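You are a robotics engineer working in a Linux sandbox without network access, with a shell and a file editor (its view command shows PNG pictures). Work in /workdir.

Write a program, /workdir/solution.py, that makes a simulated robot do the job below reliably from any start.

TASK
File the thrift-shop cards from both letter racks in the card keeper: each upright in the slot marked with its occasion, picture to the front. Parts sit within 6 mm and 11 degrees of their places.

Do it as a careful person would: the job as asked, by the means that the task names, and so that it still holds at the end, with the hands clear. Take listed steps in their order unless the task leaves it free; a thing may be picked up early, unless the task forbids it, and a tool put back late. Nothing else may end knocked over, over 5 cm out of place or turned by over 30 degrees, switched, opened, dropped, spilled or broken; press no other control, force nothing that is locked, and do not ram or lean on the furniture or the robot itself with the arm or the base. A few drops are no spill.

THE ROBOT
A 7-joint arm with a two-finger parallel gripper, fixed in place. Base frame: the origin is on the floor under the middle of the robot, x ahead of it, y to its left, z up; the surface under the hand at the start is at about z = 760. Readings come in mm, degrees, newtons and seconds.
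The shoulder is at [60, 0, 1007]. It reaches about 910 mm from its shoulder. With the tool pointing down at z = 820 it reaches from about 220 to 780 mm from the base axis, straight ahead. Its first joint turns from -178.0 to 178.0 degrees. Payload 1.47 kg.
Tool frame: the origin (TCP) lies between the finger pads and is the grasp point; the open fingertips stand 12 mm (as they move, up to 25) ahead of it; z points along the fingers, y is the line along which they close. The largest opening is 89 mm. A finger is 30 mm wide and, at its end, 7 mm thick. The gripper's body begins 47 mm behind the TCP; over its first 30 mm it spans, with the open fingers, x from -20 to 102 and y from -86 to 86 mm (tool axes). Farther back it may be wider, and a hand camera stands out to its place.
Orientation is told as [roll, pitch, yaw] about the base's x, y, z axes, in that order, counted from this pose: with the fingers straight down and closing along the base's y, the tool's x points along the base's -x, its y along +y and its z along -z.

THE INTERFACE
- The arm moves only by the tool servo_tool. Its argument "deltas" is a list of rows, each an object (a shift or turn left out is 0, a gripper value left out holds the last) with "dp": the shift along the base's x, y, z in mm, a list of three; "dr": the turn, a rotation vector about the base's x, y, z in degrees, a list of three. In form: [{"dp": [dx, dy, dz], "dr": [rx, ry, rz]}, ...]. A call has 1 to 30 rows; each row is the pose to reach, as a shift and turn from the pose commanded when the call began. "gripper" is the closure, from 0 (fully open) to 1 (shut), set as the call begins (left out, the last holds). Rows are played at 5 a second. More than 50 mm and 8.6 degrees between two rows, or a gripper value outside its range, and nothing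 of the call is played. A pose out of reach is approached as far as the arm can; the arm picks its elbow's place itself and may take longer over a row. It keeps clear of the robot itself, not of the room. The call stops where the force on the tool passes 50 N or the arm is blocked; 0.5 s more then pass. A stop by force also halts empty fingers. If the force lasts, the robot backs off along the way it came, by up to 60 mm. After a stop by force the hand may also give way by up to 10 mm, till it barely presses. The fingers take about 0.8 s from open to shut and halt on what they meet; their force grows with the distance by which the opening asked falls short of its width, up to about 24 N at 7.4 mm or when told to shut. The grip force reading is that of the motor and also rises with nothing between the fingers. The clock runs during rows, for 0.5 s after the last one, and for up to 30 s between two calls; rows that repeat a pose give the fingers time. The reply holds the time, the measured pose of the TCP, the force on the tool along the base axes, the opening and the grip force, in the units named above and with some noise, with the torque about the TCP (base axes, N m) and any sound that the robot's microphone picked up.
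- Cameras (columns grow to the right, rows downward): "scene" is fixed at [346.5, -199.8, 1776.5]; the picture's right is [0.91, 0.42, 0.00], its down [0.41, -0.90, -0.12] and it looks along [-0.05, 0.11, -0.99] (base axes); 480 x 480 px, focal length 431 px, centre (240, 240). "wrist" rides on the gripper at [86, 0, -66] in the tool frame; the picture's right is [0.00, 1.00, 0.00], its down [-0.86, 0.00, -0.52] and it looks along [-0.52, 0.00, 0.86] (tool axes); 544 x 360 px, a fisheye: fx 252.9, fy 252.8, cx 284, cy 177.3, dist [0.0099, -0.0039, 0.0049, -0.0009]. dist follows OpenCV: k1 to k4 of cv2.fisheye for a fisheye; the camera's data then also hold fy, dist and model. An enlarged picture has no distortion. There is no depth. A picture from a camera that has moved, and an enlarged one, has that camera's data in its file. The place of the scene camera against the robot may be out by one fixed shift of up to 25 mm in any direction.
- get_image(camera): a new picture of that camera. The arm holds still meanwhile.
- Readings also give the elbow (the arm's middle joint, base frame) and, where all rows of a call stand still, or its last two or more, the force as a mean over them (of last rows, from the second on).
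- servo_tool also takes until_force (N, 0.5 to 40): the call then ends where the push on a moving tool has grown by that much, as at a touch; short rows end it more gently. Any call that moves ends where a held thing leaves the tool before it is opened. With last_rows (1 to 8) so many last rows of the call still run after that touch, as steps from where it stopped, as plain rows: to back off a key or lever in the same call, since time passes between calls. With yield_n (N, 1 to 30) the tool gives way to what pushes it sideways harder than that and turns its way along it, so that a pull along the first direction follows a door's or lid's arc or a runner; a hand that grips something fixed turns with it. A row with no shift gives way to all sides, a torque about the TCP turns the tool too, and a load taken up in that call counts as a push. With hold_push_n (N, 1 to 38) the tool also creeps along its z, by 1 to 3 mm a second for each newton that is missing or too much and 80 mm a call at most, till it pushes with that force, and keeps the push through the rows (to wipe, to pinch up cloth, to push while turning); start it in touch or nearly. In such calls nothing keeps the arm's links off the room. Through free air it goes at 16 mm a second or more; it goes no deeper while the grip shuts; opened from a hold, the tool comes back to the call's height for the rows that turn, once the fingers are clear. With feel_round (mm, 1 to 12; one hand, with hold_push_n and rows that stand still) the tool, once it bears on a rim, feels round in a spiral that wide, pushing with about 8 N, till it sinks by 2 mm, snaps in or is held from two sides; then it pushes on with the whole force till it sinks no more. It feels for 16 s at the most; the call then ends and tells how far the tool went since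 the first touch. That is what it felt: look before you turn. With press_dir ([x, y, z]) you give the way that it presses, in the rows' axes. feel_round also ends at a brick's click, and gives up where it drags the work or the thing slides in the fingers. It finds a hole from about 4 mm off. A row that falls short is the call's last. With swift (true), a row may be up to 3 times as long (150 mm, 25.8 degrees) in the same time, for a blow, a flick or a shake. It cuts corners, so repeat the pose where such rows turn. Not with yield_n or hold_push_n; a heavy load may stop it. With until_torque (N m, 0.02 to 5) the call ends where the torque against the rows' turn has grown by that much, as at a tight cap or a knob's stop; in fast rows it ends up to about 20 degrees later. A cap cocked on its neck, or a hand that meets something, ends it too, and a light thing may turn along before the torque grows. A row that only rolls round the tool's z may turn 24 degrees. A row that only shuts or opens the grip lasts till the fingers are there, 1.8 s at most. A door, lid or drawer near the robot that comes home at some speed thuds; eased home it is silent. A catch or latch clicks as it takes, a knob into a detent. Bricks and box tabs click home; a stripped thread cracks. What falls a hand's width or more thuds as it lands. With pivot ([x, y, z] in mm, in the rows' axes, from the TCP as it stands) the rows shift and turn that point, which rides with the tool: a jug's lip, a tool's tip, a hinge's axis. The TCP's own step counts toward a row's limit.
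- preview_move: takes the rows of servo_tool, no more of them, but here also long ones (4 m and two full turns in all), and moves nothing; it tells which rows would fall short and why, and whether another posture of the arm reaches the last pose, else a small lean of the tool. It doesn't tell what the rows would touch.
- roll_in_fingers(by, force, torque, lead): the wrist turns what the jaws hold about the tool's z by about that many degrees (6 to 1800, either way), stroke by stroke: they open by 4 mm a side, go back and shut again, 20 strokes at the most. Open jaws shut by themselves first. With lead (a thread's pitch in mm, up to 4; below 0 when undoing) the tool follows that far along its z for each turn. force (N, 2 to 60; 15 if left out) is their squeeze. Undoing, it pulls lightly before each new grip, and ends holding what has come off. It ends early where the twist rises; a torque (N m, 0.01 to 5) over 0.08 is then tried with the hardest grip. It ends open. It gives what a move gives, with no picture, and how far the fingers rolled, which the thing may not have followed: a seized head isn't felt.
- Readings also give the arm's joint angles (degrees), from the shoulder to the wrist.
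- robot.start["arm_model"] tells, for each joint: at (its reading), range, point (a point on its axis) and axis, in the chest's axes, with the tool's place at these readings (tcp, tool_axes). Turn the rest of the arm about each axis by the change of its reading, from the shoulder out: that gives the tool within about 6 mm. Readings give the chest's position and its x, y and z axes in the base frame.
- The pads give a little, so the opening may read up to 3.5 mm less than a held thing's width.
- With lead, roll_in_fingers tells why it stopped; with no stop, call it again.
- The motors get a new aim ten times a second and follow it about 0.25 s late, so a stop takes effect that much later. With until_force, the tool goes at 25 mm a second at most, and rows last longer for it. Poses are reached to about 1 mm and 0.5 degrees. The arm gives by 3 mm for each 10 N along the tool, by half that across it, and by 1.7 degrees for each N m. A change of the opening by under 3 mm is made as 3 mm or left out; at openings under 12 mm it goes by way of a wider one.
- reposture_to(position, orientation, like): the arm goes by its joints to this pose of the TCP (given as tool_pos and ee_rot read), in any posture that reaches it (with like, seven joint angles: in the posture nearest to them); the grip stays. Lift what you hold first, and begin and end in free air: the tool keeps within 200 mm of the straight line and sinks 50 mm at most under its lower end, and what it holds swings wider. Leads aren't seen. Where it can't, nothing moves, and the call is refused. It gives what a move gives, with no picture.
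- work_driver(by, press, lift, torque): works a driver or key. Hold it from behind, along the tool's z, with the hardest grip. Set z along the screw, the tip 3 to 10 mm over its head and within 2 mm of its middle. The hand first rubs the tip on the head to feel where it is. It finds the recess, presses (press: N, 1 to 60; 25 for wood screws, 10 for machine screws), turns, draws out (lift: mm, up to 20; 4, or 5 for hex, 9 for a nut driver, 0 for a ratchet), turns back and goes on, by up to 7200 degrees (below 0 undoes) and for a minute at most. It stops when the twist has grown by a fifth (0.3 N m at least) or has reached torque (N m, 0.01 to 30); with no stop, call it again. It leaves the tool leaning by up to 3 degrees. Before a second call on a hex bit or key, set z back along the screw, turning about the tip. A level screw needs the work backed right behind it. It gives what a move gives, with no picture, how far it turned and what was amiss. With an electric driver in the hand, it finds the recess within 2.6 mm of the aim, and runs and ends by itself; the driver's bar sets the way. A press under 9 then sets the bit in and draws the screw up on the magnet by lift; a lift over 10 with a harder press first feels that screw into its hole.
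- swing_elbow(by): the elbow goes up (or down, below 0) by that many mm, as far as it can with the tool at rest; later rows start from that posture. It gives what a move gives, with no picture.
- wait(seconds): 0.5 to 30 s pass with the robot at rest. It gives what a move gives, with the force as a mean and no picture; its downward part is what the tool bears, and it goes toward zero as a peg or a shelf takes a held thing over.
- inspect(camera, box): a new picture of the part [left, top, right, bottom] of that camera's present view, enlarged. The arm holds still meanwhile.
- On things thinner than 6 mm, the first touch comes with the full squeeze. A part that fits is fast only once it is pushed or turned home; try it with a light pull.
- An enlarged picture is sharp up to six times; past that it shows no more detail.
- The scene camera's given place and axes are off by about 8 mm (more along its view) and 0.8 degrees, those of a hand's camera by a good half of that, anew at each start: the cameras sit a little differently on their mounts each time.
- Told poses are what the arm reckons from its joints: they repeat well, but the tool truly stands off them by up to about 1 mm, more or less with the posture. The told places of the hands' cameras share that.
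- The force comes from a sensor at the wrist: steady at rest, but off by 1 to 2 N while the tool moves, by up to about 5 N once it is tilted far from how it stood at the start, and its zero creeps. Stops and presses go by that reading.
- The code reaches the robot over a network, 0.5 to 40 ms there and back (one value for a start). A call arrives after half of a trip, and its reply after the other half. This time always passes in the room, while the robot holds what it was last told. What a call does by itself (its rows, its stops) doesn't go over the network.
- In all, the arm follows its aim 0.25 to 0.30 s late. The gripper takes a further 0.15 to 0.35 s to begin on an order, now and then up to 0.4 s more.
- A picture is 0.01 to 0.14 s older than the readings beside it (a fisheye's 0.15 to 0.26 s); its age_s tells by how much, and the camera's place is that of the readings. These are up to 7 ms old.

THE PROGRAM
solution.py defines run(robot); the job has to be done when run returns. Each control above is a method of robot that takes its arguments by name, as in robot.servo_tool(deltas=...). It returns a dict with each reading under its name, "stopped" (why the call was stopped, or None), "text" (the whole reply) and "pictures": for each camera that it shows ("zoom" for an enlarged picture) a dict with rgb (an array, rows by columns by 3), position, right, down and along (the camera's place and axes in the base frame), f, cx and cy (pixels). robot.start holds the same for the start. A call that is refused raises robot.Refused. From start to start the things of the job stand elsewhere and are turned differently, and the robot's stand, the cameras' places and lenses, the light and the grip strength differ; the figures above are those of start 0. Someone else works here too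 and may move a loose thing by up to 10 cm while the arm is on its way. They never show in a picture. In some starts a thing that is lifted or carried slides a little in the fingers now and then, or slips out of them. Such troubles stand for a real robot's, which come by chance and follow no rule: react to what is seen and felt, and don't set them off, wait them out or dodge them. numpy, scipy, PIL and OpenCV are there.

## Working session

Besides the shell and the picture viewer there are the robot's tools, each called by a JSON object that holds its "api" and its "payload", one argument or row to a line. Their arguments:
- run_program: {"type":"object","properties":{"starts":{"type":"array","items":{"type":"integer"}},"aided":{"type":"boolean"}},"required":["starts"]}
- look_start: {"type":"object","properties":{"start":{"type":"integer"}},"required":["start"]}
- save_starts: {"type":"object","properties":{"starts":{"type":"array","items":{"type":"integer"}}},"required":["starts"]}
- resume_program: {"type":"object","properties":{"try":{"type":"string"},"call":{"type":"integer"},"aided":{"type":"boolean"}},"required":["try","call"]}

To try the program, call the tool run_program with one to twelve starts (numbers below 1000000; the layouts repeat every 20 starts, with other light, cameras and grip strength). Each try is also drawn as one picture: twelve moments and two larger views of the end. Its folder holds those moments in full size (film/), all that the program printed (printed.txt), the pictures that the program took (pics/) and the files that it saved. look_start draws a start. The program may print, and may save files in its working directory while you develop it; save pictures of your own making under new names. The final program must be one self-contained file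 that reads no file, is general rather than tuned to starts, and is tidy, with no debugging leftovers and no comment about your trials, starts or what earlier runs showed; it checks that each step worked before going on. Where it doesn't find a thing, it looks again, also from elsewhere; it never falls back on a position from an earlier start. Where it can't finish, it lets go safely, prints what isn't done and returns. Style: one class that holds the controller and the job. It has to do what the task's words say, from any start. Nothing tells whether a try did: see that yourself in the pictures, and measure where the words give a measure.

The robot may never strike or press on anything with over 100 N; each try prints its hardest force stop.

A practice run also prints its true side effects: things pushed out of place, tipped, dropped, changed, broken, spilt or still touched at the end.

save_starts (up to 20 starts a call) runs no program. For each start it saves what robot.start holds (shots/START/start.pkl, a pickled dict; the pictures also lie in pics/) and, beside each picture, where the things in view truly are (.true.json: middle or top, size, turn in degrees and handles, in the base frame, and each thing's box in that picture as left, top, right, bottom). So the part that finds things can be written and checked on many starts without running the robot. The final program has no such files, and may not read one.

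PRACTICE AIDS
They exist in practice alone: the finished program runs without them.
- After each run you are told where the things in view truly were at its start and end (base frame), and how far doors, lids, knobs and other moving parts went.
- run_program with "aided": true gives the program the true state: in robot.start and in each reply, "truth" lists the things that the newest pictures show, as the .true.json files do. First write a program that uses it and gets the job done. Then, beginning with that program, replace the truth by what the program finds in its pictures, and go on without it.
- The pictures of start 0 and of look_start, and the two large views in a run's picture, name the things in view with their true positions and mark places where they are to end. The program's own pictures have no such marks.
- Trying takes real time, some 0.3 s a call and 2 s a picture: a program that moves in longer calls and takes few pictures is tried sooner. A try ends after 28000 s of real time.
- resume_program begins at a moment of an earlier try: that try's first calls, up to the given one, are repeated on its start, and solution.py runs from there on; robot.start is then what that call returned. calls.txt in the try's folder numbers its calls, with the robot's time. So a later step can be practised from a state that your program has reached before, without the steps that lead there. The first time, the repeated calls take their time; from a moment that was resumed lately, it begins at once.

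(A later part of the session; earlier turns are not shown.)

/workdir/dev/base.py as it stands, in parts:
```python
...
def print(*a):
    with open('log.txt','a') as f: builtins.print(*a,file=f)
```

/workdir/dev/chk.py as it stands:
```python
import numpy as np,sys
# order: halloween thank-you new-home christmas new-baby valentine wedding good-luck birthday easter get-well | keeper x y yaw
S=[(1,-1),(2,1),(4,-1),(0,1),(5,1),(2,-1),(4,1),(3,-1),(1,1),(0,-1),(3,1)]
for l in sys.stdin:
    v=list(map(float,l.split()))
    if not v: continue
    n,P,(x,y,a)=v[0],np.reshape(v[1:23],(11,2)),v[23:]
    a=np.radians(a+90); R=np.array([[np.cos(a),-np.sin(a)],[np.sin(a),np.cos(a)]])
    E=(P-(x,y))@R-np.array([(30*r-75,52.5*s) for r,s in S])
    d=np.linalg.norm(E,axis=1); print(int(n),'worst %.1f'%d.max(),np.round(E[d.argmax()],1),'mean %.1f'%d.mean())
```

View /workdir/runs/037_start1002/film.png

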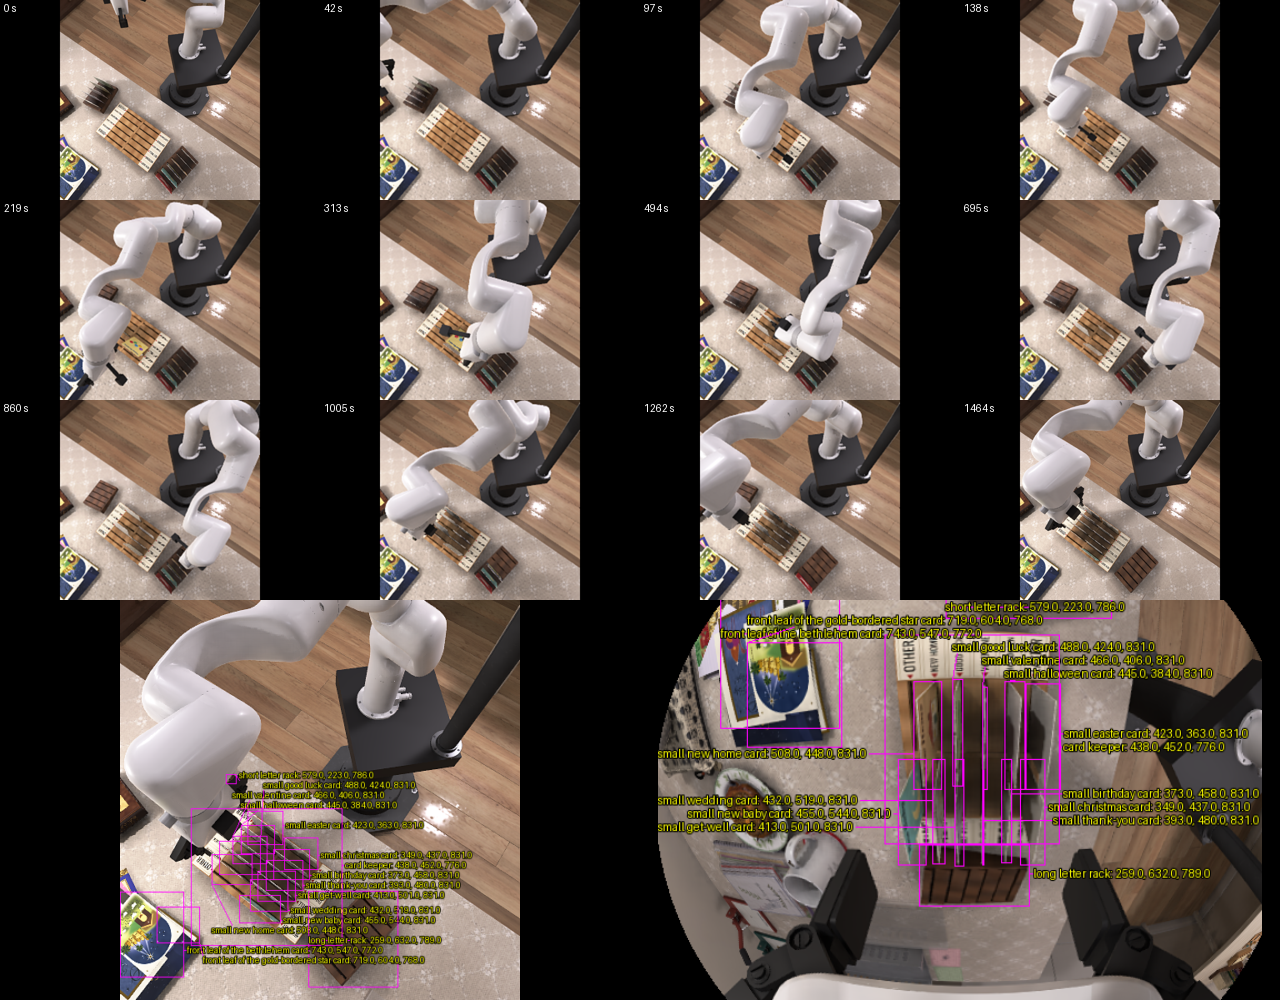

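{"api": "run_program", "payload": {
  "starts": [1010,1011,1012,1013,1014,1015,1016,1017,1018,1019]
}}

```text
start 1010: the program ran to its end; ended at 648 s after 415 calls; force stops 0; side effects: none; picture: runs/038_start1010/film.png
truly, at the start (base frame, mm): small halloween card middle [155.0, 576.0, 829.0], turned -39.0 degrees; small thank-you card middle [173.0, 599.0, 835.0], turned -39.0 degrees; small new home card middle [192.0, 623.0, 841.0], turned -39.0 degrees; small christmas card middle [211.0, 646.0, 847.0], turned -39.0 degrees; small new baby card middle [230.0, 669.0, 853.0], turned -39.0 degrees; small valentine card middle [248.0, 693.0, 859.0], turned -39.0 degrees; small wedding card middle [543.0, 185.0, 829.0], turned -43.0 degrees; small good luck card middle [564.0, 207.0, 835.0], turned -43.0 degrees; small birthday card middle [584.0, 229.0, 841.0], turned -43.0 degrees; small easter card middle [604.0, 251.0, 847.0], turned -43.0 degrees; small get-well card middle [625.0, 273.0, 853.0], turned -43.0 degrees; short letter rack middle [580.0, 225.0, 786.0], turned -43.0 degrees; card keeper middle [438.0, 453.0, 776.0], turned -45.0 degrees
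truly, at the end (base frame, mm): small halloween card middle [445.0, 386.0, 831.0], turned -45.0 degrees; small thank-you card middle [392.0, 481.0, 831.0], turned -45.0 degrees; small new home card middle [508.0, 449.0, 831.0], turned -45.0 degrees; small christmas card middle [349.0, 439.0, 831.0], turned -45.0 degrees; small new baby card middle [457.0, 543.0, 831.0], turned -45.0 degrees; small valentine card middle [464.0, 402.0, 831.0], turned -45.0 degrees; small wedding card middle [435.0, 523.0, 831.0], turned -45.0 degrees; small good luck card middle [488.0, 427.0, 831.0], turned -45.0 degrees; small birthday card middle [371.0, 457.0, 831.0], turned -44.0 degrees; small easter card middle [424.0, 364.0, 831.0], turned -45.0 degrees; small get-well card middle [413.0, 502.0, 831.0], turned -45.0 degrees; card keeper middle [438.0, 453.0, 776.0], turned -45.0 degrees; short letter rack middle [580.0, 225.0, 786.0], turned -43.0 degrees; front leaf of the bethlehem card middle [743.0, 547.0, 772.0], turned to -0.0 degrees (shut 0.0, open 180.0); front leaf of the gold-bordered star card middle [719.0, 604.0, 768.0], turned to -0.0 degrees (shut 0.0, open 180.0); front leaf of the navy silent night card middle [732.0, 616.0, 769.0], turned to -0.0 degrees (shut 0.0, open 180.0)
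truly, parts that move: front leaf of the bethlehem card turns from 0 (shut) to 180 (open) degrees: -0 at the start, -0 to -0 on the way, -0 at the end; front leaf of the gold-bordered star card turns from 0 (shut) to 180 (open) degrees: -0 at the start, -0 to -0 on the way, -0 at the end; front leaf of the navy silent night card turns from 0 (shut) to 180 (open) degrees: -0 at the start, -0 to -0 on the way, -0 at the end; journal cover turns from 0 (shut) to 192 (open) degrees: -0 at the start, -0 to -0 on the way, -0 at the end
All cards are filed.

start 1011: the program ran to its end; ended at 656 s after 414 calls; force stops 0; side effects: none; picture: runs/038_start1011/film.png
truly, at the start (base frame, mm): small halloween card middle [127.0, 472.0, 829.0], turned -65.0 degrees; small thank-you card middle [154.0, 485.0, 835.0], turned -65.0 degrees; small new home card middle [181.0, 498.0, 841.0], turned -65.0 degrees; small christmas card middle [208.0, 510.0, 847.0], turned -65.0 degrees; small new baby card middle [235.0, 523.0, 853.0], turned -65.0 degrees; small valentine card middle [262.0, 536.0, 859.0], turned -65.0 degrees; small wedding card middle [513.0, 62.0, 829.0], turned -45.0 degrees; small good luck card middle [535.0, 83.0, 835.0], turned -45.0 degrees; small birthday card middle [556.0, 104.0, 841.0], turned -45.0 degrees; small easter card middle [577.0, 126.0, 847.0], turned -45.0 degrees; small get-well card middle [598.0, 147.0, 853.0], turned -45.0 degrees; card keeper middle [403.0, 347.0, 776.0], turned -45.0 degrees; short letter rack middle [552.0, 100.0, 786.0], turned -45.0 degrees; long letter rack middle [189.0, 502.0, 789.0], turned -65.0 degrees
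truly, at the end (base frame, mm): small halloween card middle [410.0, 279.0, 831.0], turned -45.0 degrees; small thank-you card middle [357.0, 374.0, 831.0], turned -45.0 degrees; small new home card middle [473.0, 342.0, 831.0], turned -45.0 degrees; small christmas card middle [314.0, 332.0, 831.0], turned -45.0 degrees; small new baby card middle [420.0, 438.0, 831.0], turned -45.0 degrees; small valentine card middle [430.0, 300.0, 831.0], turned -45.0 degrees; small wedding card middle [399.0, 417.0, 831.0], turned -45.0 degrees; small good luck card middle [451.0, 322.0, 831.0], turned -45.0 degrees; small birthday card middle [335.0, 353.0, 831.0], turned -45.0 degrees; small easter card middle [388.0, 258.0, 831.0], turned -45.0 degrees; small get-well card middle [378.0, 396.0, 831.0], turned -45.0 degrees; card keeper middle [403.0, 347.0, 776.0], turned -45.0 degrees; short letter rack middle [551.0, 100.0, 786.0], turned -45.0 degrees; front leaf of the bethlehem card middle [708.0, 441.0, 772.0], turned to -0.0 degrees (shut 0.0, open 180.0); long letter rack middle [189.0, 502.0, 789.0], turned -65.0 degrees; front leaf of the gold-bordered star card middle [684.0, 498.0, 768.0], turned to -0.0 degrees (shut 0.0, open 180.0)
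truly, parts that move: front leaf of the bethlehem card turns from 0 (shut) to 180 (open) degrees: -0 at the start, -0 to -0 on the way, -0 at the end; front leaf of the gold-bordered star card turns from 0 (shut) to 180 (open) degrees: -0 at the start, -0 to -0 on the way, -0 at the end; front leaf of the navy silent night card turns from 0 (shut) to 180 (open) degrees: -0 at the start, -0 to -0 on the way, -0 at the end; journal cover turns from 0 (shut) to 192 (open) degrees: -0 at the start, -0 to -0 on the way, -0 at the end; front leaf of the blue best-wishes card turns from 0 (shut) to 180 (open) degrees: -0 at the start, -0 to -0 on the way, -0 at the end; third journal page turns from 0 (shut) to 178 (open) degrees: -0 at the start, -0 to -0 on the way, -0 at the end
All cards are filed.

start 1012: the program ran to its end; ended at 650 s after 412 calls; force stops 0; side effects: none; picture: runs/038_start1012/film.png
truly, at the start (base frame, mm): small halloween card middle [279.0, 507.0, 829.0], turned -37.0 degrees; small thank-you card middle [297.0, 531.0, 835.0], turned -37.0 degrees; small new home card middle [315.0, 555.0, 841.0], turned -37.0 degrees; small christmas card middle [333.0, 579.0, 847.0], turned -37.0 degrees; small new baby card middle [351.0, 603.0, 853.0], turned -37.0 degrees; small valentine card middle [369.0, 627.0, 859.0], turned -37.0 degrees; small wedding card middle [620.0, 126.0, 829.0], turned -50.0 degrees; small good luck card middle [643.0, 145.0, 835.0], turned -50.0 degrees; small birthday card middle [666.0, 164.0, 841.0], turned -50.0 degrees; small easter card middle [689.0, 184.0, 847.0], turned -50.0 degrees; small get-well card middle [712.0, 203.0, 853.0], turned -50.0 degrees; card keeper middle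 [509.0, 382.0, 776.0], turned -45.0 degrees; long letter rack middle [320.0, 562.0, 789.0], turned -37.0 degrees
truly, at the end (base frame, mm): small halloween card middle [515.0, 315.0, 831.0], turned -45.0 degrees; small thank-you card middle [463.0, 410.0, 831.0], turned -45.0 degrees; small new home card middle [580.0, 379.0, 831.0], turned -45.0 degrees; small christmas card middle [420.0, 368.0, 831.0], turned -45.0 degrees; small new baby card middle [526.0, 474.0, 831.0], turned -45.0 degrees; small valentine card middle [538.0, 335.0, 831.0], turned -45.0 degrees; small wedding card middle [505.0, 452.0, 831.0], turned -45.0 degrees; small good luck card middle [558.0, 356.0, 831.0], turned -45.0 degrees; small birthday card middle [442.0, 388.0, 831.0], turned -45.0 degrees; small easter card middle [495.0, 293.0, 831.0], turned -45.0 degrees; small get-well card middle [484.0, 431.0, 831.0], turned -45.0 degrees; card keeper middle [509.0, 382.0, 776.0], turned -45.0 degrees; long letter rack middle [320.0, 562.0, 789.0], turned -37.0 degrees; white coffee mug middle [585.0, 720.0, 820.0], turned -38.0 degrees; short letter rack middle [661.0, 161.0, 786.0], turned -50.0 degrees; red coaster middle [573.0, 735.0, 762.0], turned -45.0 degrees
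truly, parts that move: front leaf of the bethlehem card turns from 0 (shut) to 180 (open) degrees: -0 at the start, -0 to -0 on the way, -0 at the end; front leaf of the gold-bordered star card turns from 0 (shut) to 180 (open) degrees: -0 at the start, -0 to -0 on the way, -0 at the end; front leaf of the navy silent night card turns from 0 (shut) to 180 (open) degrees: -0 at the start, -0 to -0 on the way, -0 at the end; journal cover turns from 0 (shut) to 192 (open) degrees: -0 at the start, -0 to -0 on the way, -0 at the end; front leaf of the blue best-wishes card turns from 0 (shut) to 180 (open) degrees: -0 at the start, -0 to -0 on the way, -0 at the end
All cards are filed.

start 1013: the program ran to its end; ended at 658 s after 409 calls; force stops 0; side effects: none; picture: runs/038_start1013/film.png
truly, at the start (base frame, mm): small halloween card middle [143.0, 436.0, 829.0], turned -20.0 degrees; small thank-you card middle [153.0, 464.0, 835.0], turned -20.0 degrees; small new home card middle [164.0, 492.0, 841.0], turned -20.0 degrees; small christmas card middle [174.0, 520.0, 847.0], turned -20.0 degrees; small new baby card middle [184.0, 548.0, 853.0], turned -20.0 degrees; small valentine card middle [195.0, 577.0, 859.0], turned -20.0 degrees; small wedding card middle [510.0, 89.0, 829.0], turned -51.0 degrees; small good luck card middle [533.0, 108.0, 835.0], turned -51.0 degrees; small birthday card middle [556.0, 126.0, 841.0], turned -51.0 degrees; small easter card middle [580.0, 145.0, 847.0], turned -51.0 degrees; small get-well card middle [603.0, 164.0, 853.0], turned -51.0 degrees; card keeper middle [403.0, 347.0, 776.0], turned -45.0 degrees; short letter rack middle [552.0, 123.0, 786.0], turned -51.0 degrees
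truly, at the end (base frame, mm): small halloween card middle [410.0, 280.0, 831.0], turned -45.0 degrees; small thank-you card middle [357.0, 375.0, 831.0], turned -45.0 degrees; small new home card middle [473.0, 343.0, 831.0], turned -45.0 degrees; small christmas card middle [314.0, 332.0, 831.0], turned -45.0 degrees; small new baby card middle [420.0, 438.0, 831.0], turned -45.0 degrees; small valentine card middle [431.0, 300.0, 831.0], turned -45.0 degrees; small wedding card middle [399.0, 417.0, 831.0], turned -45.0 degrees; small good luck card middle [452.0, 321.0, 831.0], turned -45.0 degrees; small birthday card middle [336.0, 354.0, 831.0], turned -45.0 degrees; small easter card middle [389.0, 258.0, 831.0], turned -45.0 degrees; small get-well card middle [378.0, 395.0, 831.0], turned -45.0 degrees; card keeper middle [403.0, 347.0, 776.0], turned -45.0 degrees; short letter rack middle [552.0, 123.0, 786.0], turned -51.0 degrees; front leaf of the bethlehem card middle [708.0, 441.0, 772.0], turned to -0.0 degrees (shut 0.0, open 180.0); front leaf of the gold-bordered star card middle [684.0, 498.0, 768.0], turned to -0.0 degrees (shut 0.0, open 180.0); front leaf of the navy silent night card middle [696.0, 510.0, 769.0], turned to -0.0 degrees (shut 0.0, open 180.0)
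truly, parts that move: front leaf of the gold-bordered star card turns from 0 (shut) to 180 (open) degrees: -0 at the start, -0 to -0 on the way, -0 at the end; front leaf of the bethlehem card turns from 0 (shut) to 180 (open) degrees: -0 at the start, -0 to -0 on the way, -0 at the end; front leaf of the navy silent night card turns from 0 (shut) to 180 (open) degrees: -0 at the start, -0 to -0 on the way, -0 at the end; journal cover turns from 0 (shut) to 192 (open) degrees: -0 at the start, -0 to -0 on the way, -0 at the end; front leaf of the blue best-wishes card turns from 0 (shut) to 180 (open) degrees: -0 at the start, -0 to -0 on the way, -0 at the end; third journal page turns from 0 (shut) to 178 (open) degrees: -0 at the start, -0 to -0 on the way, -0 at the end
All cards are filed.

start 1014: the program ran to its end; ended at 630 s after 409 calls; force stops 0; side effects: none; picture: runs/038_start1014/film.png
truly, at the start (base frame, mm): small halloween card middle [380.0, 139.0, 829.0], turned -96.0 degrees; small thank-you card middle [410.0, 136.0, 835.0], turned -96.0 degrees; small new home card middle [440.0, 133.0, 841.0], turned -96.0 degrees; small christmas card middle [470.0, 130.0, 847.0], turned -96.0 degrees; small new baby card middle [499.0, 127.0, 853.0], turned -96.0 degrees; small valentine card middle [529.0, 124.0, 859.0], turned -96.0 degrees; small wedding card middle [415.0, -400.0, 829.0], turned -93.0 degrees; small good luck card middle [445.0, -402.0, 835.0], turned -93.0 degrees; small birthday card middle [475.0, -403.0, 841.0], turned -93.0 degrees; small easter card middle [505.0, -404.0, 847.0], turned -93.0 degrees; small get-well card middle [535.0, -406.0, 853.0], turned -93.0 degrees; card keeper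 middle [480.0, -140.0, 776.0], turned -90.0 degrees; short letter rack middle [469.0, -403.0, 786.0], turned -93.0 degrees; long letter rack middle [449.0, 132.0, 789.0], turned -96.0 degrees
truly, at the end (base frame, mm): small halloween card middle [437.0, -191.0, 831.0], turned -90.0 degrees; small thank-you card middle [467.0, -87.0, 831.0], turned -90.0 degrees; small new home card middle [527.0, -192.0, 831.0], turned -90.0 degrees; small christmas card middle [407.0, -86.0, 831.0], turned -90.0 degrees; small new baby card middle [557.0, -87.0, 831.0], turned -90.0 degrees; small valentine card middle [468.0, -191.0, 831.0], turned -90.0 degrees; small wedding card middle [528.0, -87.0, 831.0], turned -90.0 degrees; small good luck card middle [497.0, -192.0, 831.0], turned -90.0 degrees; small birthday card middle [437.0, -87.0, 831.0], turned -90.0 degrees; small easter card middle [407.0, -192.0, 831.0], turned -90.0 degrees; small get-well card middle [498.0, -87.0, 831.0], turned -90.0 degrees; card keeper middle [480.0, -140.0, 776.0], turned -90.0 degrees; long letter rack middle [449.0, 132.0, 789.0], turned -96.0 degrees; white coffee mug middle [772.0, 45.0, 820.0], turned -83.0 degrees; short letter rack middle [469.0, -403.0, 786.0], turned -93.0 degrees; red coaster middle [774.0, 64.0, 762.0], turned -90.0 degrees
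truly, parts that move: front leaf of the gold-bordered star card turns from 0 (shut) to 180 (open) degrees: -0 at the start, -0 to -0 on the way, -0 at the end; front leaf of the bethlehem card turns from 0 (shut) to 180 (open) degrees: -0 at the start, -0 to -0 on the way, -0 at the end; front leaf of the navy silent night card turns from 0 (shut) to 180 (open) degrees: -0 at the start, -0 to -0 on the way, -0 at the end; journal cover turns from 0 (shut) to 192 (open) degrees: -0 at the start, -0 to -0 on the way, -0 at the end; front leaf of the blue best-wishes card turns from 0 (shut) to 180 (open) degrees: -0 at the start, -0 to -0 on the way, -0 at the end
All cards are filed.

start 1015: the program ran to its end; ended at 654 s after 416 calls; force stops 0; side effects: none; picture: runs/038_start1015/film.png
truly, at the start (base frame, mm): small halloween card middle [303.0, 268.0, 829.0], turned -74.0 degrees; small thank-you card middle [332.0, 276.0, 835.0], turned -74.0 degrees; small new home card middle [361.0, 285.0, 841.0], turned -74.0 degrees; small christmas card middle [390.0, 293.0, 847.0], turned -74.0 degrees; small new baby card middle [419.0, 301.0, 853.0], turned -74.0 degrees; small valentine card middle [447.0, 309.0, 859.0], turned -74.0 degrees; small wedding card middle [365.0, -250.0, 829.0], turned -87.0 degrees; small good luck card middle [395.0, -248.0, 835.0], turned -87.0 degrees; small birthday card middle [425.0, -247.0, 841.0], turned -87.0 degrees; small easter card middle [455.0, -245.0, 847.0], turned -87.0 degrees; small get-well card middle [485.0, -244.0, 853.0], turned -87.0 degrees; long letter rack middle [370.0, 287.0, 789.0], turned -74.0 degrees; card keeper middle [430.0, 10.0, 776.0], turned -90.0 degrees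; white coffee mug middle [722.0, 195.0, 820.0], turned -83.0 degrees
truly, at the end (base frame, mm): small halloween card middle [387.0, -43.0, 831.0], turned -90.0 degrees; small thank-you card middle [417.0, 63.0, 831.0], turned -90.0 degrees; small new home card middle [477.0, -43.0, 831.0], turned -90.0 degrees; small christmas card middle [357.0, 63.0, 831.0], turned -90.0 degrees; small new baby card middle [507.0, 63.0, 831.0], turned -90.0 degrees; small valentine card middle [417.0, -42.0, 831.0], turned -90.0 degrees; small wedding card middle [477.0, 62.0, 831.0], turned -90.0 degrees; small good luck card middle [447.0, -42.0, 831.0], turned -90.0 degrees; small birthday card middle [387.0, 63.0, 831.0], turned -90.0 degrees; small easter card middle [357.0, -42.0, 831.0], turned -90.0 degrees; small get-well card middle [447.0, 63.0, 831.0], turned -90.0 degrees; card keeper middle [430.0, 10.0, 776.0], turned -90.0 degrees; short letter rack middle [418.0, -247.0, 786.0], turned -87.0 degrees; front leaf of the bethlehem card middle [712.0, -139.0, 772.0], turned to -0.0 degrees (shut 0.0, open 180.0); front leaf of the gold-bordered star card middle [735.0, -82.0, 768.0], turned to -0.0 degrees (shut 0.0, open 180.0); front leaf of the navy silent night card middle [753.0, -83.0, 769.0], turned to -0.0 degrees (shut 0.0, open 180.0)
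truly, parts that move: front leaf of the bethlehem card turns from 0 (shut) to 180 (open) degrees: -0 at the start, -0 to -0 on the way, -0 at the end; front leaf of the gold-bordered star card turns from 0 (shut) to 180 (open) degrees: -0 at the start, -0 to -0 on the way, -0 at the end; journal cover turns from 0 (shut) to 192 (open) degrees: -0 at the start, -0 to -0 on the way, -0 at the end; front leaf of the blue best-wishes card turns from 0 (shut) to 180 (open) degrees: -0 at the start, -0 to -0 on the way, -0 at the end; front leaf of the navy silent night card turns from 0 (shut) to 180 (open) degrees: -0 at the start, -0 to -0 on the way, -0 at the end
All cards are filed.

start 1016: the program ran to its end; ended at 902 s after 583 calls; force stops 0; side effects: none; picture: runs/038_start1016/film.png
truly, at the start (base frame, mm): small halloween card middle [184.0, 581.0, 829.0], turned -50.0 degrees; small thank-you card middle [207.0, 600.0, 835.0], turned -50.0 degrees; small new home card middle [230.0, 619.0, 841.0], turned -50.0 degrees; small christmas card middle [253.0, 639.0, 847.0], turned -50.0 degrees; small new baby card middle [276.0, 658.0, 853.0], turned -50.0 degrees; small valentine card middle [299.0, 677.0, 859.0], turned -50.0 degrees; small wedding card middle [567.0, 219.0, 829.0], turned -45.0 degrees; small good luck card middle [588.0, 240.0, 835.0], turned -45.0 degrees; small birthday card middle [609.0, 261.0, 841.0], turned -45.0 degrees; small easter card middle [630.0, 283.0, 847.0], turned -45.0 degrees; small get-well card middle [651.0, 304.0, 853.0], turned -45.0 degrees; long letter rack middle [237.0, 625.0, 789.0], turned -50.0 degrees; card keeper middle [438.0, 453.0, 776.0], turned -45.0 degrees
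truly, at the end (base frame, mm): small halloween card middle [445.0, 386.0, 831.0], turned -45.0 degrees; small thank-you card middle [392.0, 481.0, 831.0], turned -45.0 degrees; small new home card middle [509.0, 450.0, 831.0], turned -45.0 degrees; small christmas card middle [350.0, 438.0, 831.0], turned -45.0 degrees; small new baby card middle [457.0, 543.0, 831.0], turned -45.0 degrees; small valentine card middle [466.0, 408.0, 831.0], turned -45.0 degrees; small wedding card middle [435.0, 523.0, 831.0], turned -45.0 degrees; small good luck card middle [485.0, 425.0, 831.0], turned -45.0 degrees; small birthday card middle [371.0, 460.0, 831.0], turned -45.0 degrees; small easter card middle [424.0, 364.0, 831.0], turned -45.0 degrees; small get-well card middle [411.0, 498.0, 831.0], turned -45.0 degrees; card keeper middle [439.0, 453.0, 776.0], turned -45.0 degrees; short letter rack middle [606.0, 258.0, 786.0], turned -44.0 degrees; front leaf of the bethlehem card middle [743.0, 547.0, 772.0], turned to -0.0 degrees (shut 0.0, open 180.0); front leaf of the gold-bordered star card middle [719.0, 604.0, 768.0], turned to -0.0 degrees (shut 0.0, open 180.0); long letter rack middle [237.0, 625.0, 789.0], turned -50.0 degrees
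truly, parts that move: front leaf of the bethlehem card turns from 0 (shut) to 180 (open) degrees: -0 at the start, -0 to -0 on the way, -0 at the end; front leaf of the gold-bordered star card turns from 0 (shut) to 180 (open) degrees: -0 at the start, -0 to -0 on the way, -0 at the end; front leaf of the navy silent night card turns from 0 (shut) to 180 (open) degrees: -0 at the start, -0 to -0 on the way, -0 at the end; journal cover turns from 0 (shut) to 192 (open) degrees: -0 at the start, -0 to -0 on the way, -0 at the end; front leaf of the blue best-wishes card turns from 0 (shut) to 180 (open) degrees: -0 at the start, -0 to -0 on the way, -0 at the end; flap of the cream envelope turns from 0 (shut) to 180 (open) degrees: 0.3 at the start, 0.3 to 0.3 on the way, 0.3 at the end
All cards are filed.

start 1017: the program ran to its end; ended at 664 s after 410 calls; force stops 0; side effects: none; picture: runs/038_start1017/film.png
truly, at the start (base frame, mm): small halloween card middle [221.0, 449.0, 829.0], turned -51.0 degrees; small thank-you card middle [244.0, 468.0, 835.0], turned -51.0 degrees; small new home card middle [267.0, 487.0, 841.0], turned -51.0 degrees; small christmas card middle [291.0, 506.0, 847.0], turned -51.0 degrees; small new baby card middle [314.0, 524.0, 853.0], turned -51.0 degrees; small valentine card middle [337.0, 543.0, 859.0], turned -51.0 degrees; small wedding card middle [636.0, 62.0, 829.0], turned -45.0 degrees; small good luck card middle [657.0, 83.0, 835.0], turned -45.0 degrees; small birthday card middle [678.0, 105.0, 841.0], turned -45.0 degrees; small easter card middle [700.0, 126.0, 847.0], turned -45.0 degrees; small get-well card middle [721.0, 147.0, 853.0], turned -45.0 degrees; card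 keeper middle [509.0, 311.0, 776.0], turned -45.0 degrees
truly, at the end (base frame, mm): small halloween card middle [516.0, 244.0, 831.0], turned -45.0 degrees; small thank-you card middle [462.0, 339.0, 831.0], turned -45.0 degrees; small new home card middle [579.0, 307.0, 831.0], turned -45.0 degrees; small christmas card middle [420.0, 297.0, 831.0], turned -45.0 degrees; small new baby card middle [527.0, 404.0, 831.0], turned -45.0 degrees; small valentine card middle [536.0, 266.0, 831.0], turned -45.0 degrees; small wedding card middle [505.0, 382.0, 831.0], turned -45.0 degrees; small good luck card middle [558.0, 286.0, 831.0], turned -45.0 degrees; small birthday card middle [441.0, 318.0, 831.0], turned -45.0 degrees; small easter card middle [494.0, 223.0, 831.0], turned -45.0 degrees; small get-well card middle [484.0, 360.0, 831.0], turned -45.0 degrees; card keeper middle [509.0, 311.0, 776.0], turned -45.0 degrees; long letter rack middle [274.0, 493.0, 789.0], turned -51.0 degrees; white coffee mug middle [584.0, 649.0, 820.0], turned -38.0 degrees; short letter rack middle [675.0, 101.0, 786.0], turned -45.0 degrees; red coaster middle [572.0, 664.0, 762.0], turned -45.0 degrees
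truly, parts that move: front leaf of the bethlehem card turns from 0 (shut) to 180 (open) degrees: -0 at the start, -0 to -0 on the way, -0 at the end; front leaf of the gold-bordered star card turns from 0 (shut) to 180 (open) degrees: -0 at the start, -0 to -0 on the way, -0 at the end; front leaf of the navy silent night card turns from 0 (shut) to 180 (open) degrees: -0 at the start, -0 to -0 on the way, -0 at the end; journal cover turns from 0 (shut) to 192 (open) degrees: -0 at the start, -0 to -0 on the way, -0 at the end; front leaf of the blue best-wishes card turns from 0 (shut) to 180 (open) degrees: -0 at the start, -0 to -0 on the way, -0 at the end
All cards are filed.

start 1018: the program ran to its end; ended at 641 s after 407 calls; force stops 0; side effects: none; picture: runs/038_start1018/film.png
truly, at the start (base frame, mm): small halloween card middle [123.0, 513.0, 829.0], turned -40.0 degrees; small thank-you card middle [142.0, 536.0, 835.0], turned -40.0 degrees; small new home card middle [162.0, 559.0, 841.0], turned -40.0 degrees; small christmas card middle [181.0, 582.0, 847.0], turned -40.0 degrees; small new baby card middle [200.0, 605.0, 853.0], turned -40.0 degrees; small valentine card middle [220.0, 628.0, 859.0], turned -40.0 degrees; small wedding card middle [481.0, 135.0, 829.0], turned -45.0 degrees; small good luck card middle [502.0, 156.0, 835.0], turned -45.0 degrees; small birthday card middle [524.0, 177.0, 841.0], turned -45.0 degrees; small easter card middle [545.0, 199.0, 847.0], turned -45.0 degrees; small get-well card middle [566.0, 220.0, 853.0], turned -45.0 degrees; card keeper middle [368.0, 382.0, 776.0], turned -45.0 degrees; long letter rack middle [168.0, 566.0, 789.0], turned -40.0 degrees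; white coffee mug middle [443.0, 720.0, 820.0], turned -38.0 degrees
truly, at the end (base frame, mm): small halloween card middle [375.0, 315.0, 831.0], turned -45.0 degrees; small thank-you card middle [321.0, 410.0, 831.0], turned -45.0 degrees; small new home card middle [439.0, 378.0, 831.0], turned -45.0 degrees; small christmas card middle [280.0, 367.0, 831.0], turned -45.0 degrees; small new baby card middle [385.0, 473.0, 831.0], turned -45.0 degrees; small valentine card middle [396.0, 336.0, 831.0], turned -45.0 degrees; small wedding card middle [364.0, 452.0, 831.0], turned -45.0 degrees; small good luck card middle [417.0, 357.0, 831.0], turned -45.0 degrees; small birthday card middle [301.0, 388.0, 831.0], turned -45.0 degrees; small easter card middle [354.0, 293.0, 831.0], turned -45.0 degrees; small get-well card middle [343.0, 432.0, 831.0], turned -45.0 degrees; card keeper middle [368.0, 382.0, 776.0], turned -45.0 degrees; short letter rack middle [520.0, 174.0, 786.0], turned -45.0 degrees; front leaf of the bethlehem card middle [673.0, 476.0, 772.0], turned to -0.0 degrees (shut 0.0, open 180.0); front leaf of the gold-bordered star card middle [648.0, 533.0, 768.0], turned to -0.0 degrees (shut 0.0, open 180.0); long letter rack middle [168.0, 566.0, 789.0], turned -40.0 degrees
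truly, parts that move: front leaf of the gold-bordered star card turns from 0 (shut) to 180 (open) degrees: -0 at the start, -0 to -0 on the way, -0 at the end; front leaf of the bethlehem card turns from 0 (shut) to 180 (open) degrees: -0 at the start, -0 to -0 on the way, -0 at the end; front leaf of the navy silent night card turns from 0 (shut) to 180 (open) degrees: -0 at the start, -0 to -0 on the way, -0 at the end; journal cover turns from 0 (shut) to 192 (open) degrees: -0 at the start, -0 to -0 on the way, -0 at the end; front leaf of the blue best-wishes card turns from 0 (shut) to 180 (open) degrees: -0 at the start, -0 to -0 on the way, -0 at the end
All cards are filed.

start 1019: the program ran to its end; ended at 764 s after 477 calls; force stops 0; side effects: none; picture: runs/038_start1019/film.png
truly, at the start (base frame, mm): small halloween card middle [142.0, 597.0, 829.0], turned -58.0 degrees; small thank-you card middle [167.0, 612.0, 835.0], turned -58.0 degrees; small new home card middle [193.0, 628.0, 841.0], turned -58.0 degrees; small christmas card middle [218.0, 644.0, 847.0], turned -58.0 degrees; small new baby card middle [244.0, 660.0, 853.0], turned -58.0 degrees; small valentine card middle [269.0, 676.0, 859.0], turned -58.0 degrees; small wedding card middle [564.0, 216.0, 829.0], turned -45.0 degrees; small good luck card middle [585.0, 237.0, 835.0], turned -45.0 degrees; small birthday card middle [606.0, 259.0, 841.0], turned -45.0 degrees; small easter card middle [627.0, 280.0, 847.0], turned -45.0 degrees; small get-well card middle [649.0, 301.0, 853.0], turned -45.0 degrees; long letter rack middle [201.0, 633.0, 789.0], turned -58.0 degrees
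truly, at the end (base frame, mm): small halloween card middle [444.0, 386.0, 831.0], turned -45.0 degrees; small thank-you card middle [389.0, 478.0, 831.0], turned -45.0 degrees; small new home card middle [508.0, 449.0, 831.0], turned -45.0 degrees; small christmas card middle [349.0, 439.0, 831.0], turned -45.0 degrees; small new baby card middle [457.0, 544.0, 831.0], turned -45.0 degrees; small valentine card middle [467.0, 405.0, 831.0], turned -45.0 degrees; small wedding card middle [434.0, 524.0, 831.0], turned -45.0 degrees; small good luck card middle [486.0, 428.0, 831.0], turned -45.0 degrees; small birthday card middle [370.0, 460.0, 831.0], turned -45.0 degrees; small easter card middle [424.0, 364.0, 831.0], turned -45.0 degrees; small get-well card middle [413.0, 502.0, 831.0], turned -45.0 degrees; card keeper middle [438.0, 453.0, 776.0], turned -45.0 degrees; short letter rack middle [602.0, 255.0, 786.0], turned -45.0 degrees; front leaf of the bethlehem card middle [743.0, 547.0, 772.0], turned to -0.0 degrees (shut 0.0, open 180.0); front leaf of the gold-bordered star card middle [719.0, 604.0, 768.0], turned to -0.0 degrees (shut 0.0, open 180.0); front leaf of the navy silent night card middle [732.0, 616.0, 769.0], turned to -0.0 degrees (shut 0.0, open 180.0)
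truly, parts that move: front leaf of the bethlehem card turns from 0 (shut) to 180 (open) degrees: -0 at the start, -0 to -0 on the way, -0 at the end; front leaf of the gold-bordered star card turns from 0 (shut) to 180 (open) degrees: -0 at the start, -0 to -0 on the way, -0 at the end; front leaf of the navy silent night card turns from 0 (shut) to 180 (open) degrees: -0 at the start, -0 to -0 on the way, -0 at the end; journal cover turns from 0 (shut) to 192 (open) degrees: -0 at the start, -0 to -0 on the way, -0 at the end; front leaf of the blue best-wishes card turns from 0 (shut) to 180 (open) degrees: -0 at the start, -0 to -0 on the way, -0 at the end
All cards are filed.
```

```bash
cd /workdir; python3 dev/chk.py <<'EOF'
1010 445 386 392 481 508 449 349 439 457 543 464 402 435 523 488 427 371 457 424 364 413 502 438 453 -45
1011 410 279 357 374 473 342 314 332 420 438 430 300 399 417 451 322 335 353 388 258 378 396 403 347 -45
1012 515 315 463 410 580 379 420 368 526 474 538 335 505 452 558 356 442 388 495 293 484 431 509 382 -45
1013 410 280 357 375 473 343 314 332 420 438 431 300 399 417 452 321 336 354 389 258 378 395 403 347 -45
1014 437 -191 467 -87 527 -192 407 -86 557 -87 468 -191 528 -87 497 -192 437 -87 407 -192 498 -87 480 -140 -90
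1015 387 -43 417 63 477 -43 357 63 507 63 417 -42 477 62 447 -42 387 63 357 -42 447 63 430 10 -90
1016 445 386 392 481 509 450 350 438 457 543 466 408 435 523 485 425 371 460 424 364 411 498 439 453 -45
1017 516 244 462 339 579 307 420 297 527 404 536 266 505 382 558 286 441 318 494 223 484 360 509 311 -45
1018 375 315 321 410 439 378 280 367 385 473 396 336 364 452 417 357 301 388 354 293 343 432 368 382 -45
1019 444 386 389 478 508 449 349 439 457 544 467 405 434 524 486 428 370 460 424 364 413 502 438 453 -45
EOF
for r in runs/038_*; do echo $r $(awk '{print $4}' $r/calls.txt | sort | uniq -c | tr '\n' ' '); done; cmp solution.py dev/final_037.py && echo same; grep -n "open(\|truth\|pickle\|note\|print(" solution.py; grep -n "#" solution.py | grep -v "# ---" | cut -c1-150; ls runs/038_start1016/pics | tail -3; ls runs/038_start1016/film
```

```text
1010 worst 3.3 [-2.7 -1.9] mean 2.4
1011 worst 2.0 [ 2.  -0.2] mean 1.5
1012 worst 3.1 [3.1 0.2] mean 2.2
1013 worst 2.6 [2.6 0.2] mean 1.9
1014 worst 3.4 [3.  1.5] mean 2.4
1015 worst 2.1 [ 2.  -0.5] mean 2.1
1016 worst 3.1 [-3.  -0.9] mean 2.1
1017 worst 3.5 [3.5 0.5] mean 2.3
1018 worst 2.7 [2.7 0.5] mean 2.1
1019 worst 3.2 [ 2.8 -1.6] mean 2.2
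runs/038_start1010 119 inspect 1 reposture_to 295 servo_tool
runs/038_start1011 117 inspect 297 servo_tool
runs/038_start1012 117 inspect 295 servo_tool
runs/038_start1013 117 inspect 292 servo_tool
runs/038_start1014 117 inspect 292 servo_tool
runs/038_start1015 120 inspect 296 servo_tool
runs/038_start1016 166 inspect 7 preview_move 410 servo_tool
runs/038_start1017 117 inspect 293 servo_tool
runs/038_start1018 117 inspect 290 servo_tool
runs/038_start1019 130 inspect 347 servo_tool
same
452:    def label_print(self, view, index):
476:        prints = [[self.label_print(view, index) for view in views] for index in range(len(SLOTS))]
760:    def rate_print(self, views, card, name, cards):
778:        scores = np.array([self.rate_print(views, pose, name, cards) for pose in poses])
1347:            print("The card keeper was not found.")
1373:            print("Stopped, as the robot refused a call:", refusal)
1378:        print("Not filed: " + ", ".join(self.missing()) if self.missing() else "All cards are filed.")
26:BACK_MARK = np.linalg.norm(FACE - (0, 0, 28), axis=2) < 5   # where a card's blank back has the maker's mark
27:TITLE_WIDTH, TITLE_HEIGHT, TITLE_DROP = 80, 12, 15   # a title's box; its middle under the top edge
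28:RACK_TOPS = 132.0 + 6.0 * np.arange(6)   # top edges of racked cards, over the table
30:RACK_SEARCH = 190                        # how far about a place a rack is looked for
31:RACK_PLACES = ((-40, 280), (0, 330), (-60, 420), (120, 300))   # where to look, behind and beside the keeper
32:RACK_LEAN = 12.0                         # how far a racked card's top leans back
33:RACK_PLAY = 6                            # how far it may stand off that
34:KNOCKED_LEAN, KNOCKED_ANGLE = -19.0, -9.0   # the lean of a card knocked forward, in mm and degrees
35:RACK_DEPTH = 22.0                        # how deep a card stands in a rack's slot
38:KEEPER_HEIGHT = 32.3                     # the labels over the table
39:KEEPER_DEPTH = 24.3                      # the labels over a slot's floor
41:MOST_TOP_ERROR = 7.0                     # how far a filed card's top may lean; its middle is off by half that
45:STANCES = (0, 25, 45, 60, 72, 108, 120, 135, 155, 180)   # turns in its plane at which a card stands in a slot
48:PAD_SIDE, FINGER_TIP = 14.0, 22.5        # tool x of a pad's side, tool z of a finger's end
49:GRIP_DEPTH = 11.0                        # the TCP under a card's top edge
50:GRIPS = ((0, 0), (22, 0), (22, 8), (22, 15), (25, 20))   # mm off the middle, degrees of slant
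51:TIPS = (0, -2.5, -5)                     # degrees that a racked card may be tipped forward to gain reach
52:SURE_MERIT = 5.0                         # a grasp of a fallen card with room and area to spare
53:DRAW = 45.0                              # the straight pull that frees a card
54:CARRY_HEIGHT = RACK_TOPS[-1] + 22        # a carried card's foot over the table
55:SWING_HEIGHT = CARRY_HEIGHT + 140        # the TCP over the table where a held card can turn freely
56:REACH = 632.0                            # shoulder to wrist, with a margin
57:MOST_LEAN = 25                           # degrees that the tool may lean to gain reach
58:WIDE_VIEWS = ((110, 0), (0, 90), (0, 0), (0, -90), (-70, -70), (-130, 0), (-70, 70))   # behind and beside a place
61:# The hand as prisms open to the back: least x, most x, half width, its growth with the opening, most z.
66:# The ink of each label's word, row by row, one hexadecimal digit a cell.
82:# The light and dark of each card's title, likewise.
123:        self.racks = {}      # for each side, the seats of its rack's slots
124:        self.racked = {}     # for each side, the seats that still hold a card
127:        self.strays = {}     # where a fallen card was last seen
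128:        self.parked = {}     # where a card was stood to be gripped anew
129:        self.missed = []     # poses of the tool at which a fallen card could not be taken
130:        self.disturbed = False   # whether a filed card may have been touched since it was checked
634_zoom.png
637_zoom.json
637_zoom.png
00_0s.png
01_41s.png
02_83s.png
03_110s.png
04_156s.png
05_218s.png
06_303s.png
07_421s.png
08_589s.png
09_692s.png
10_809s.png
11_902s.png
```

View /workdir/runs/038_start1016/film.png

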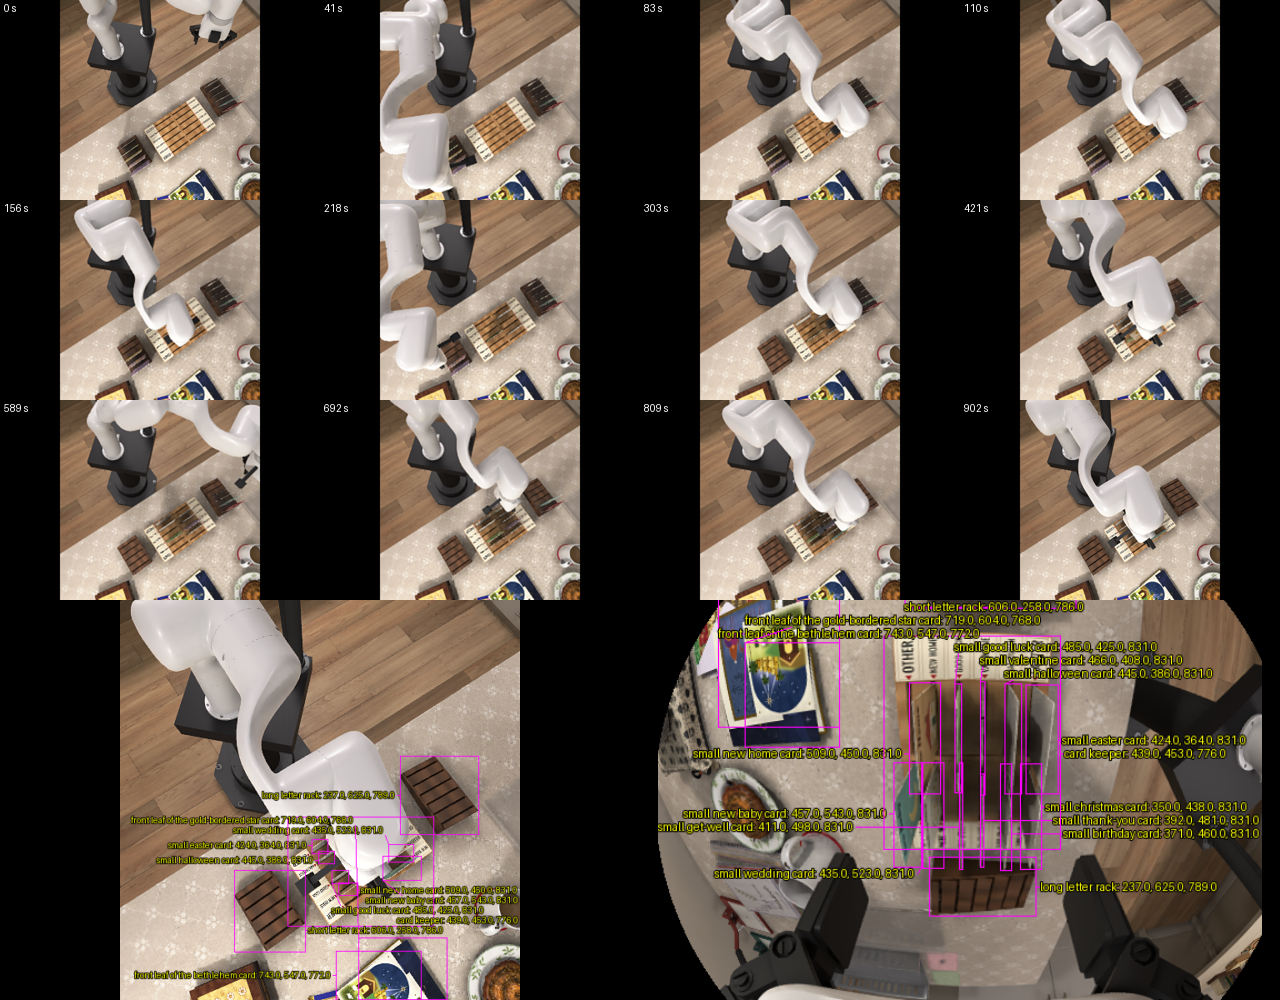

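```bash
cd /workdir && cmp solution.py dev/final_037.py && echo "identical to tested version" && python3 -c "import ast;ast.parse(open('solution.py').read());print('parses')" && wc -l solution.py && grep -nE "open\(|pickle|truth|imread|np\.load" solution.py || true
```

```text
identical to tested version
parses
1382 solution.py
```

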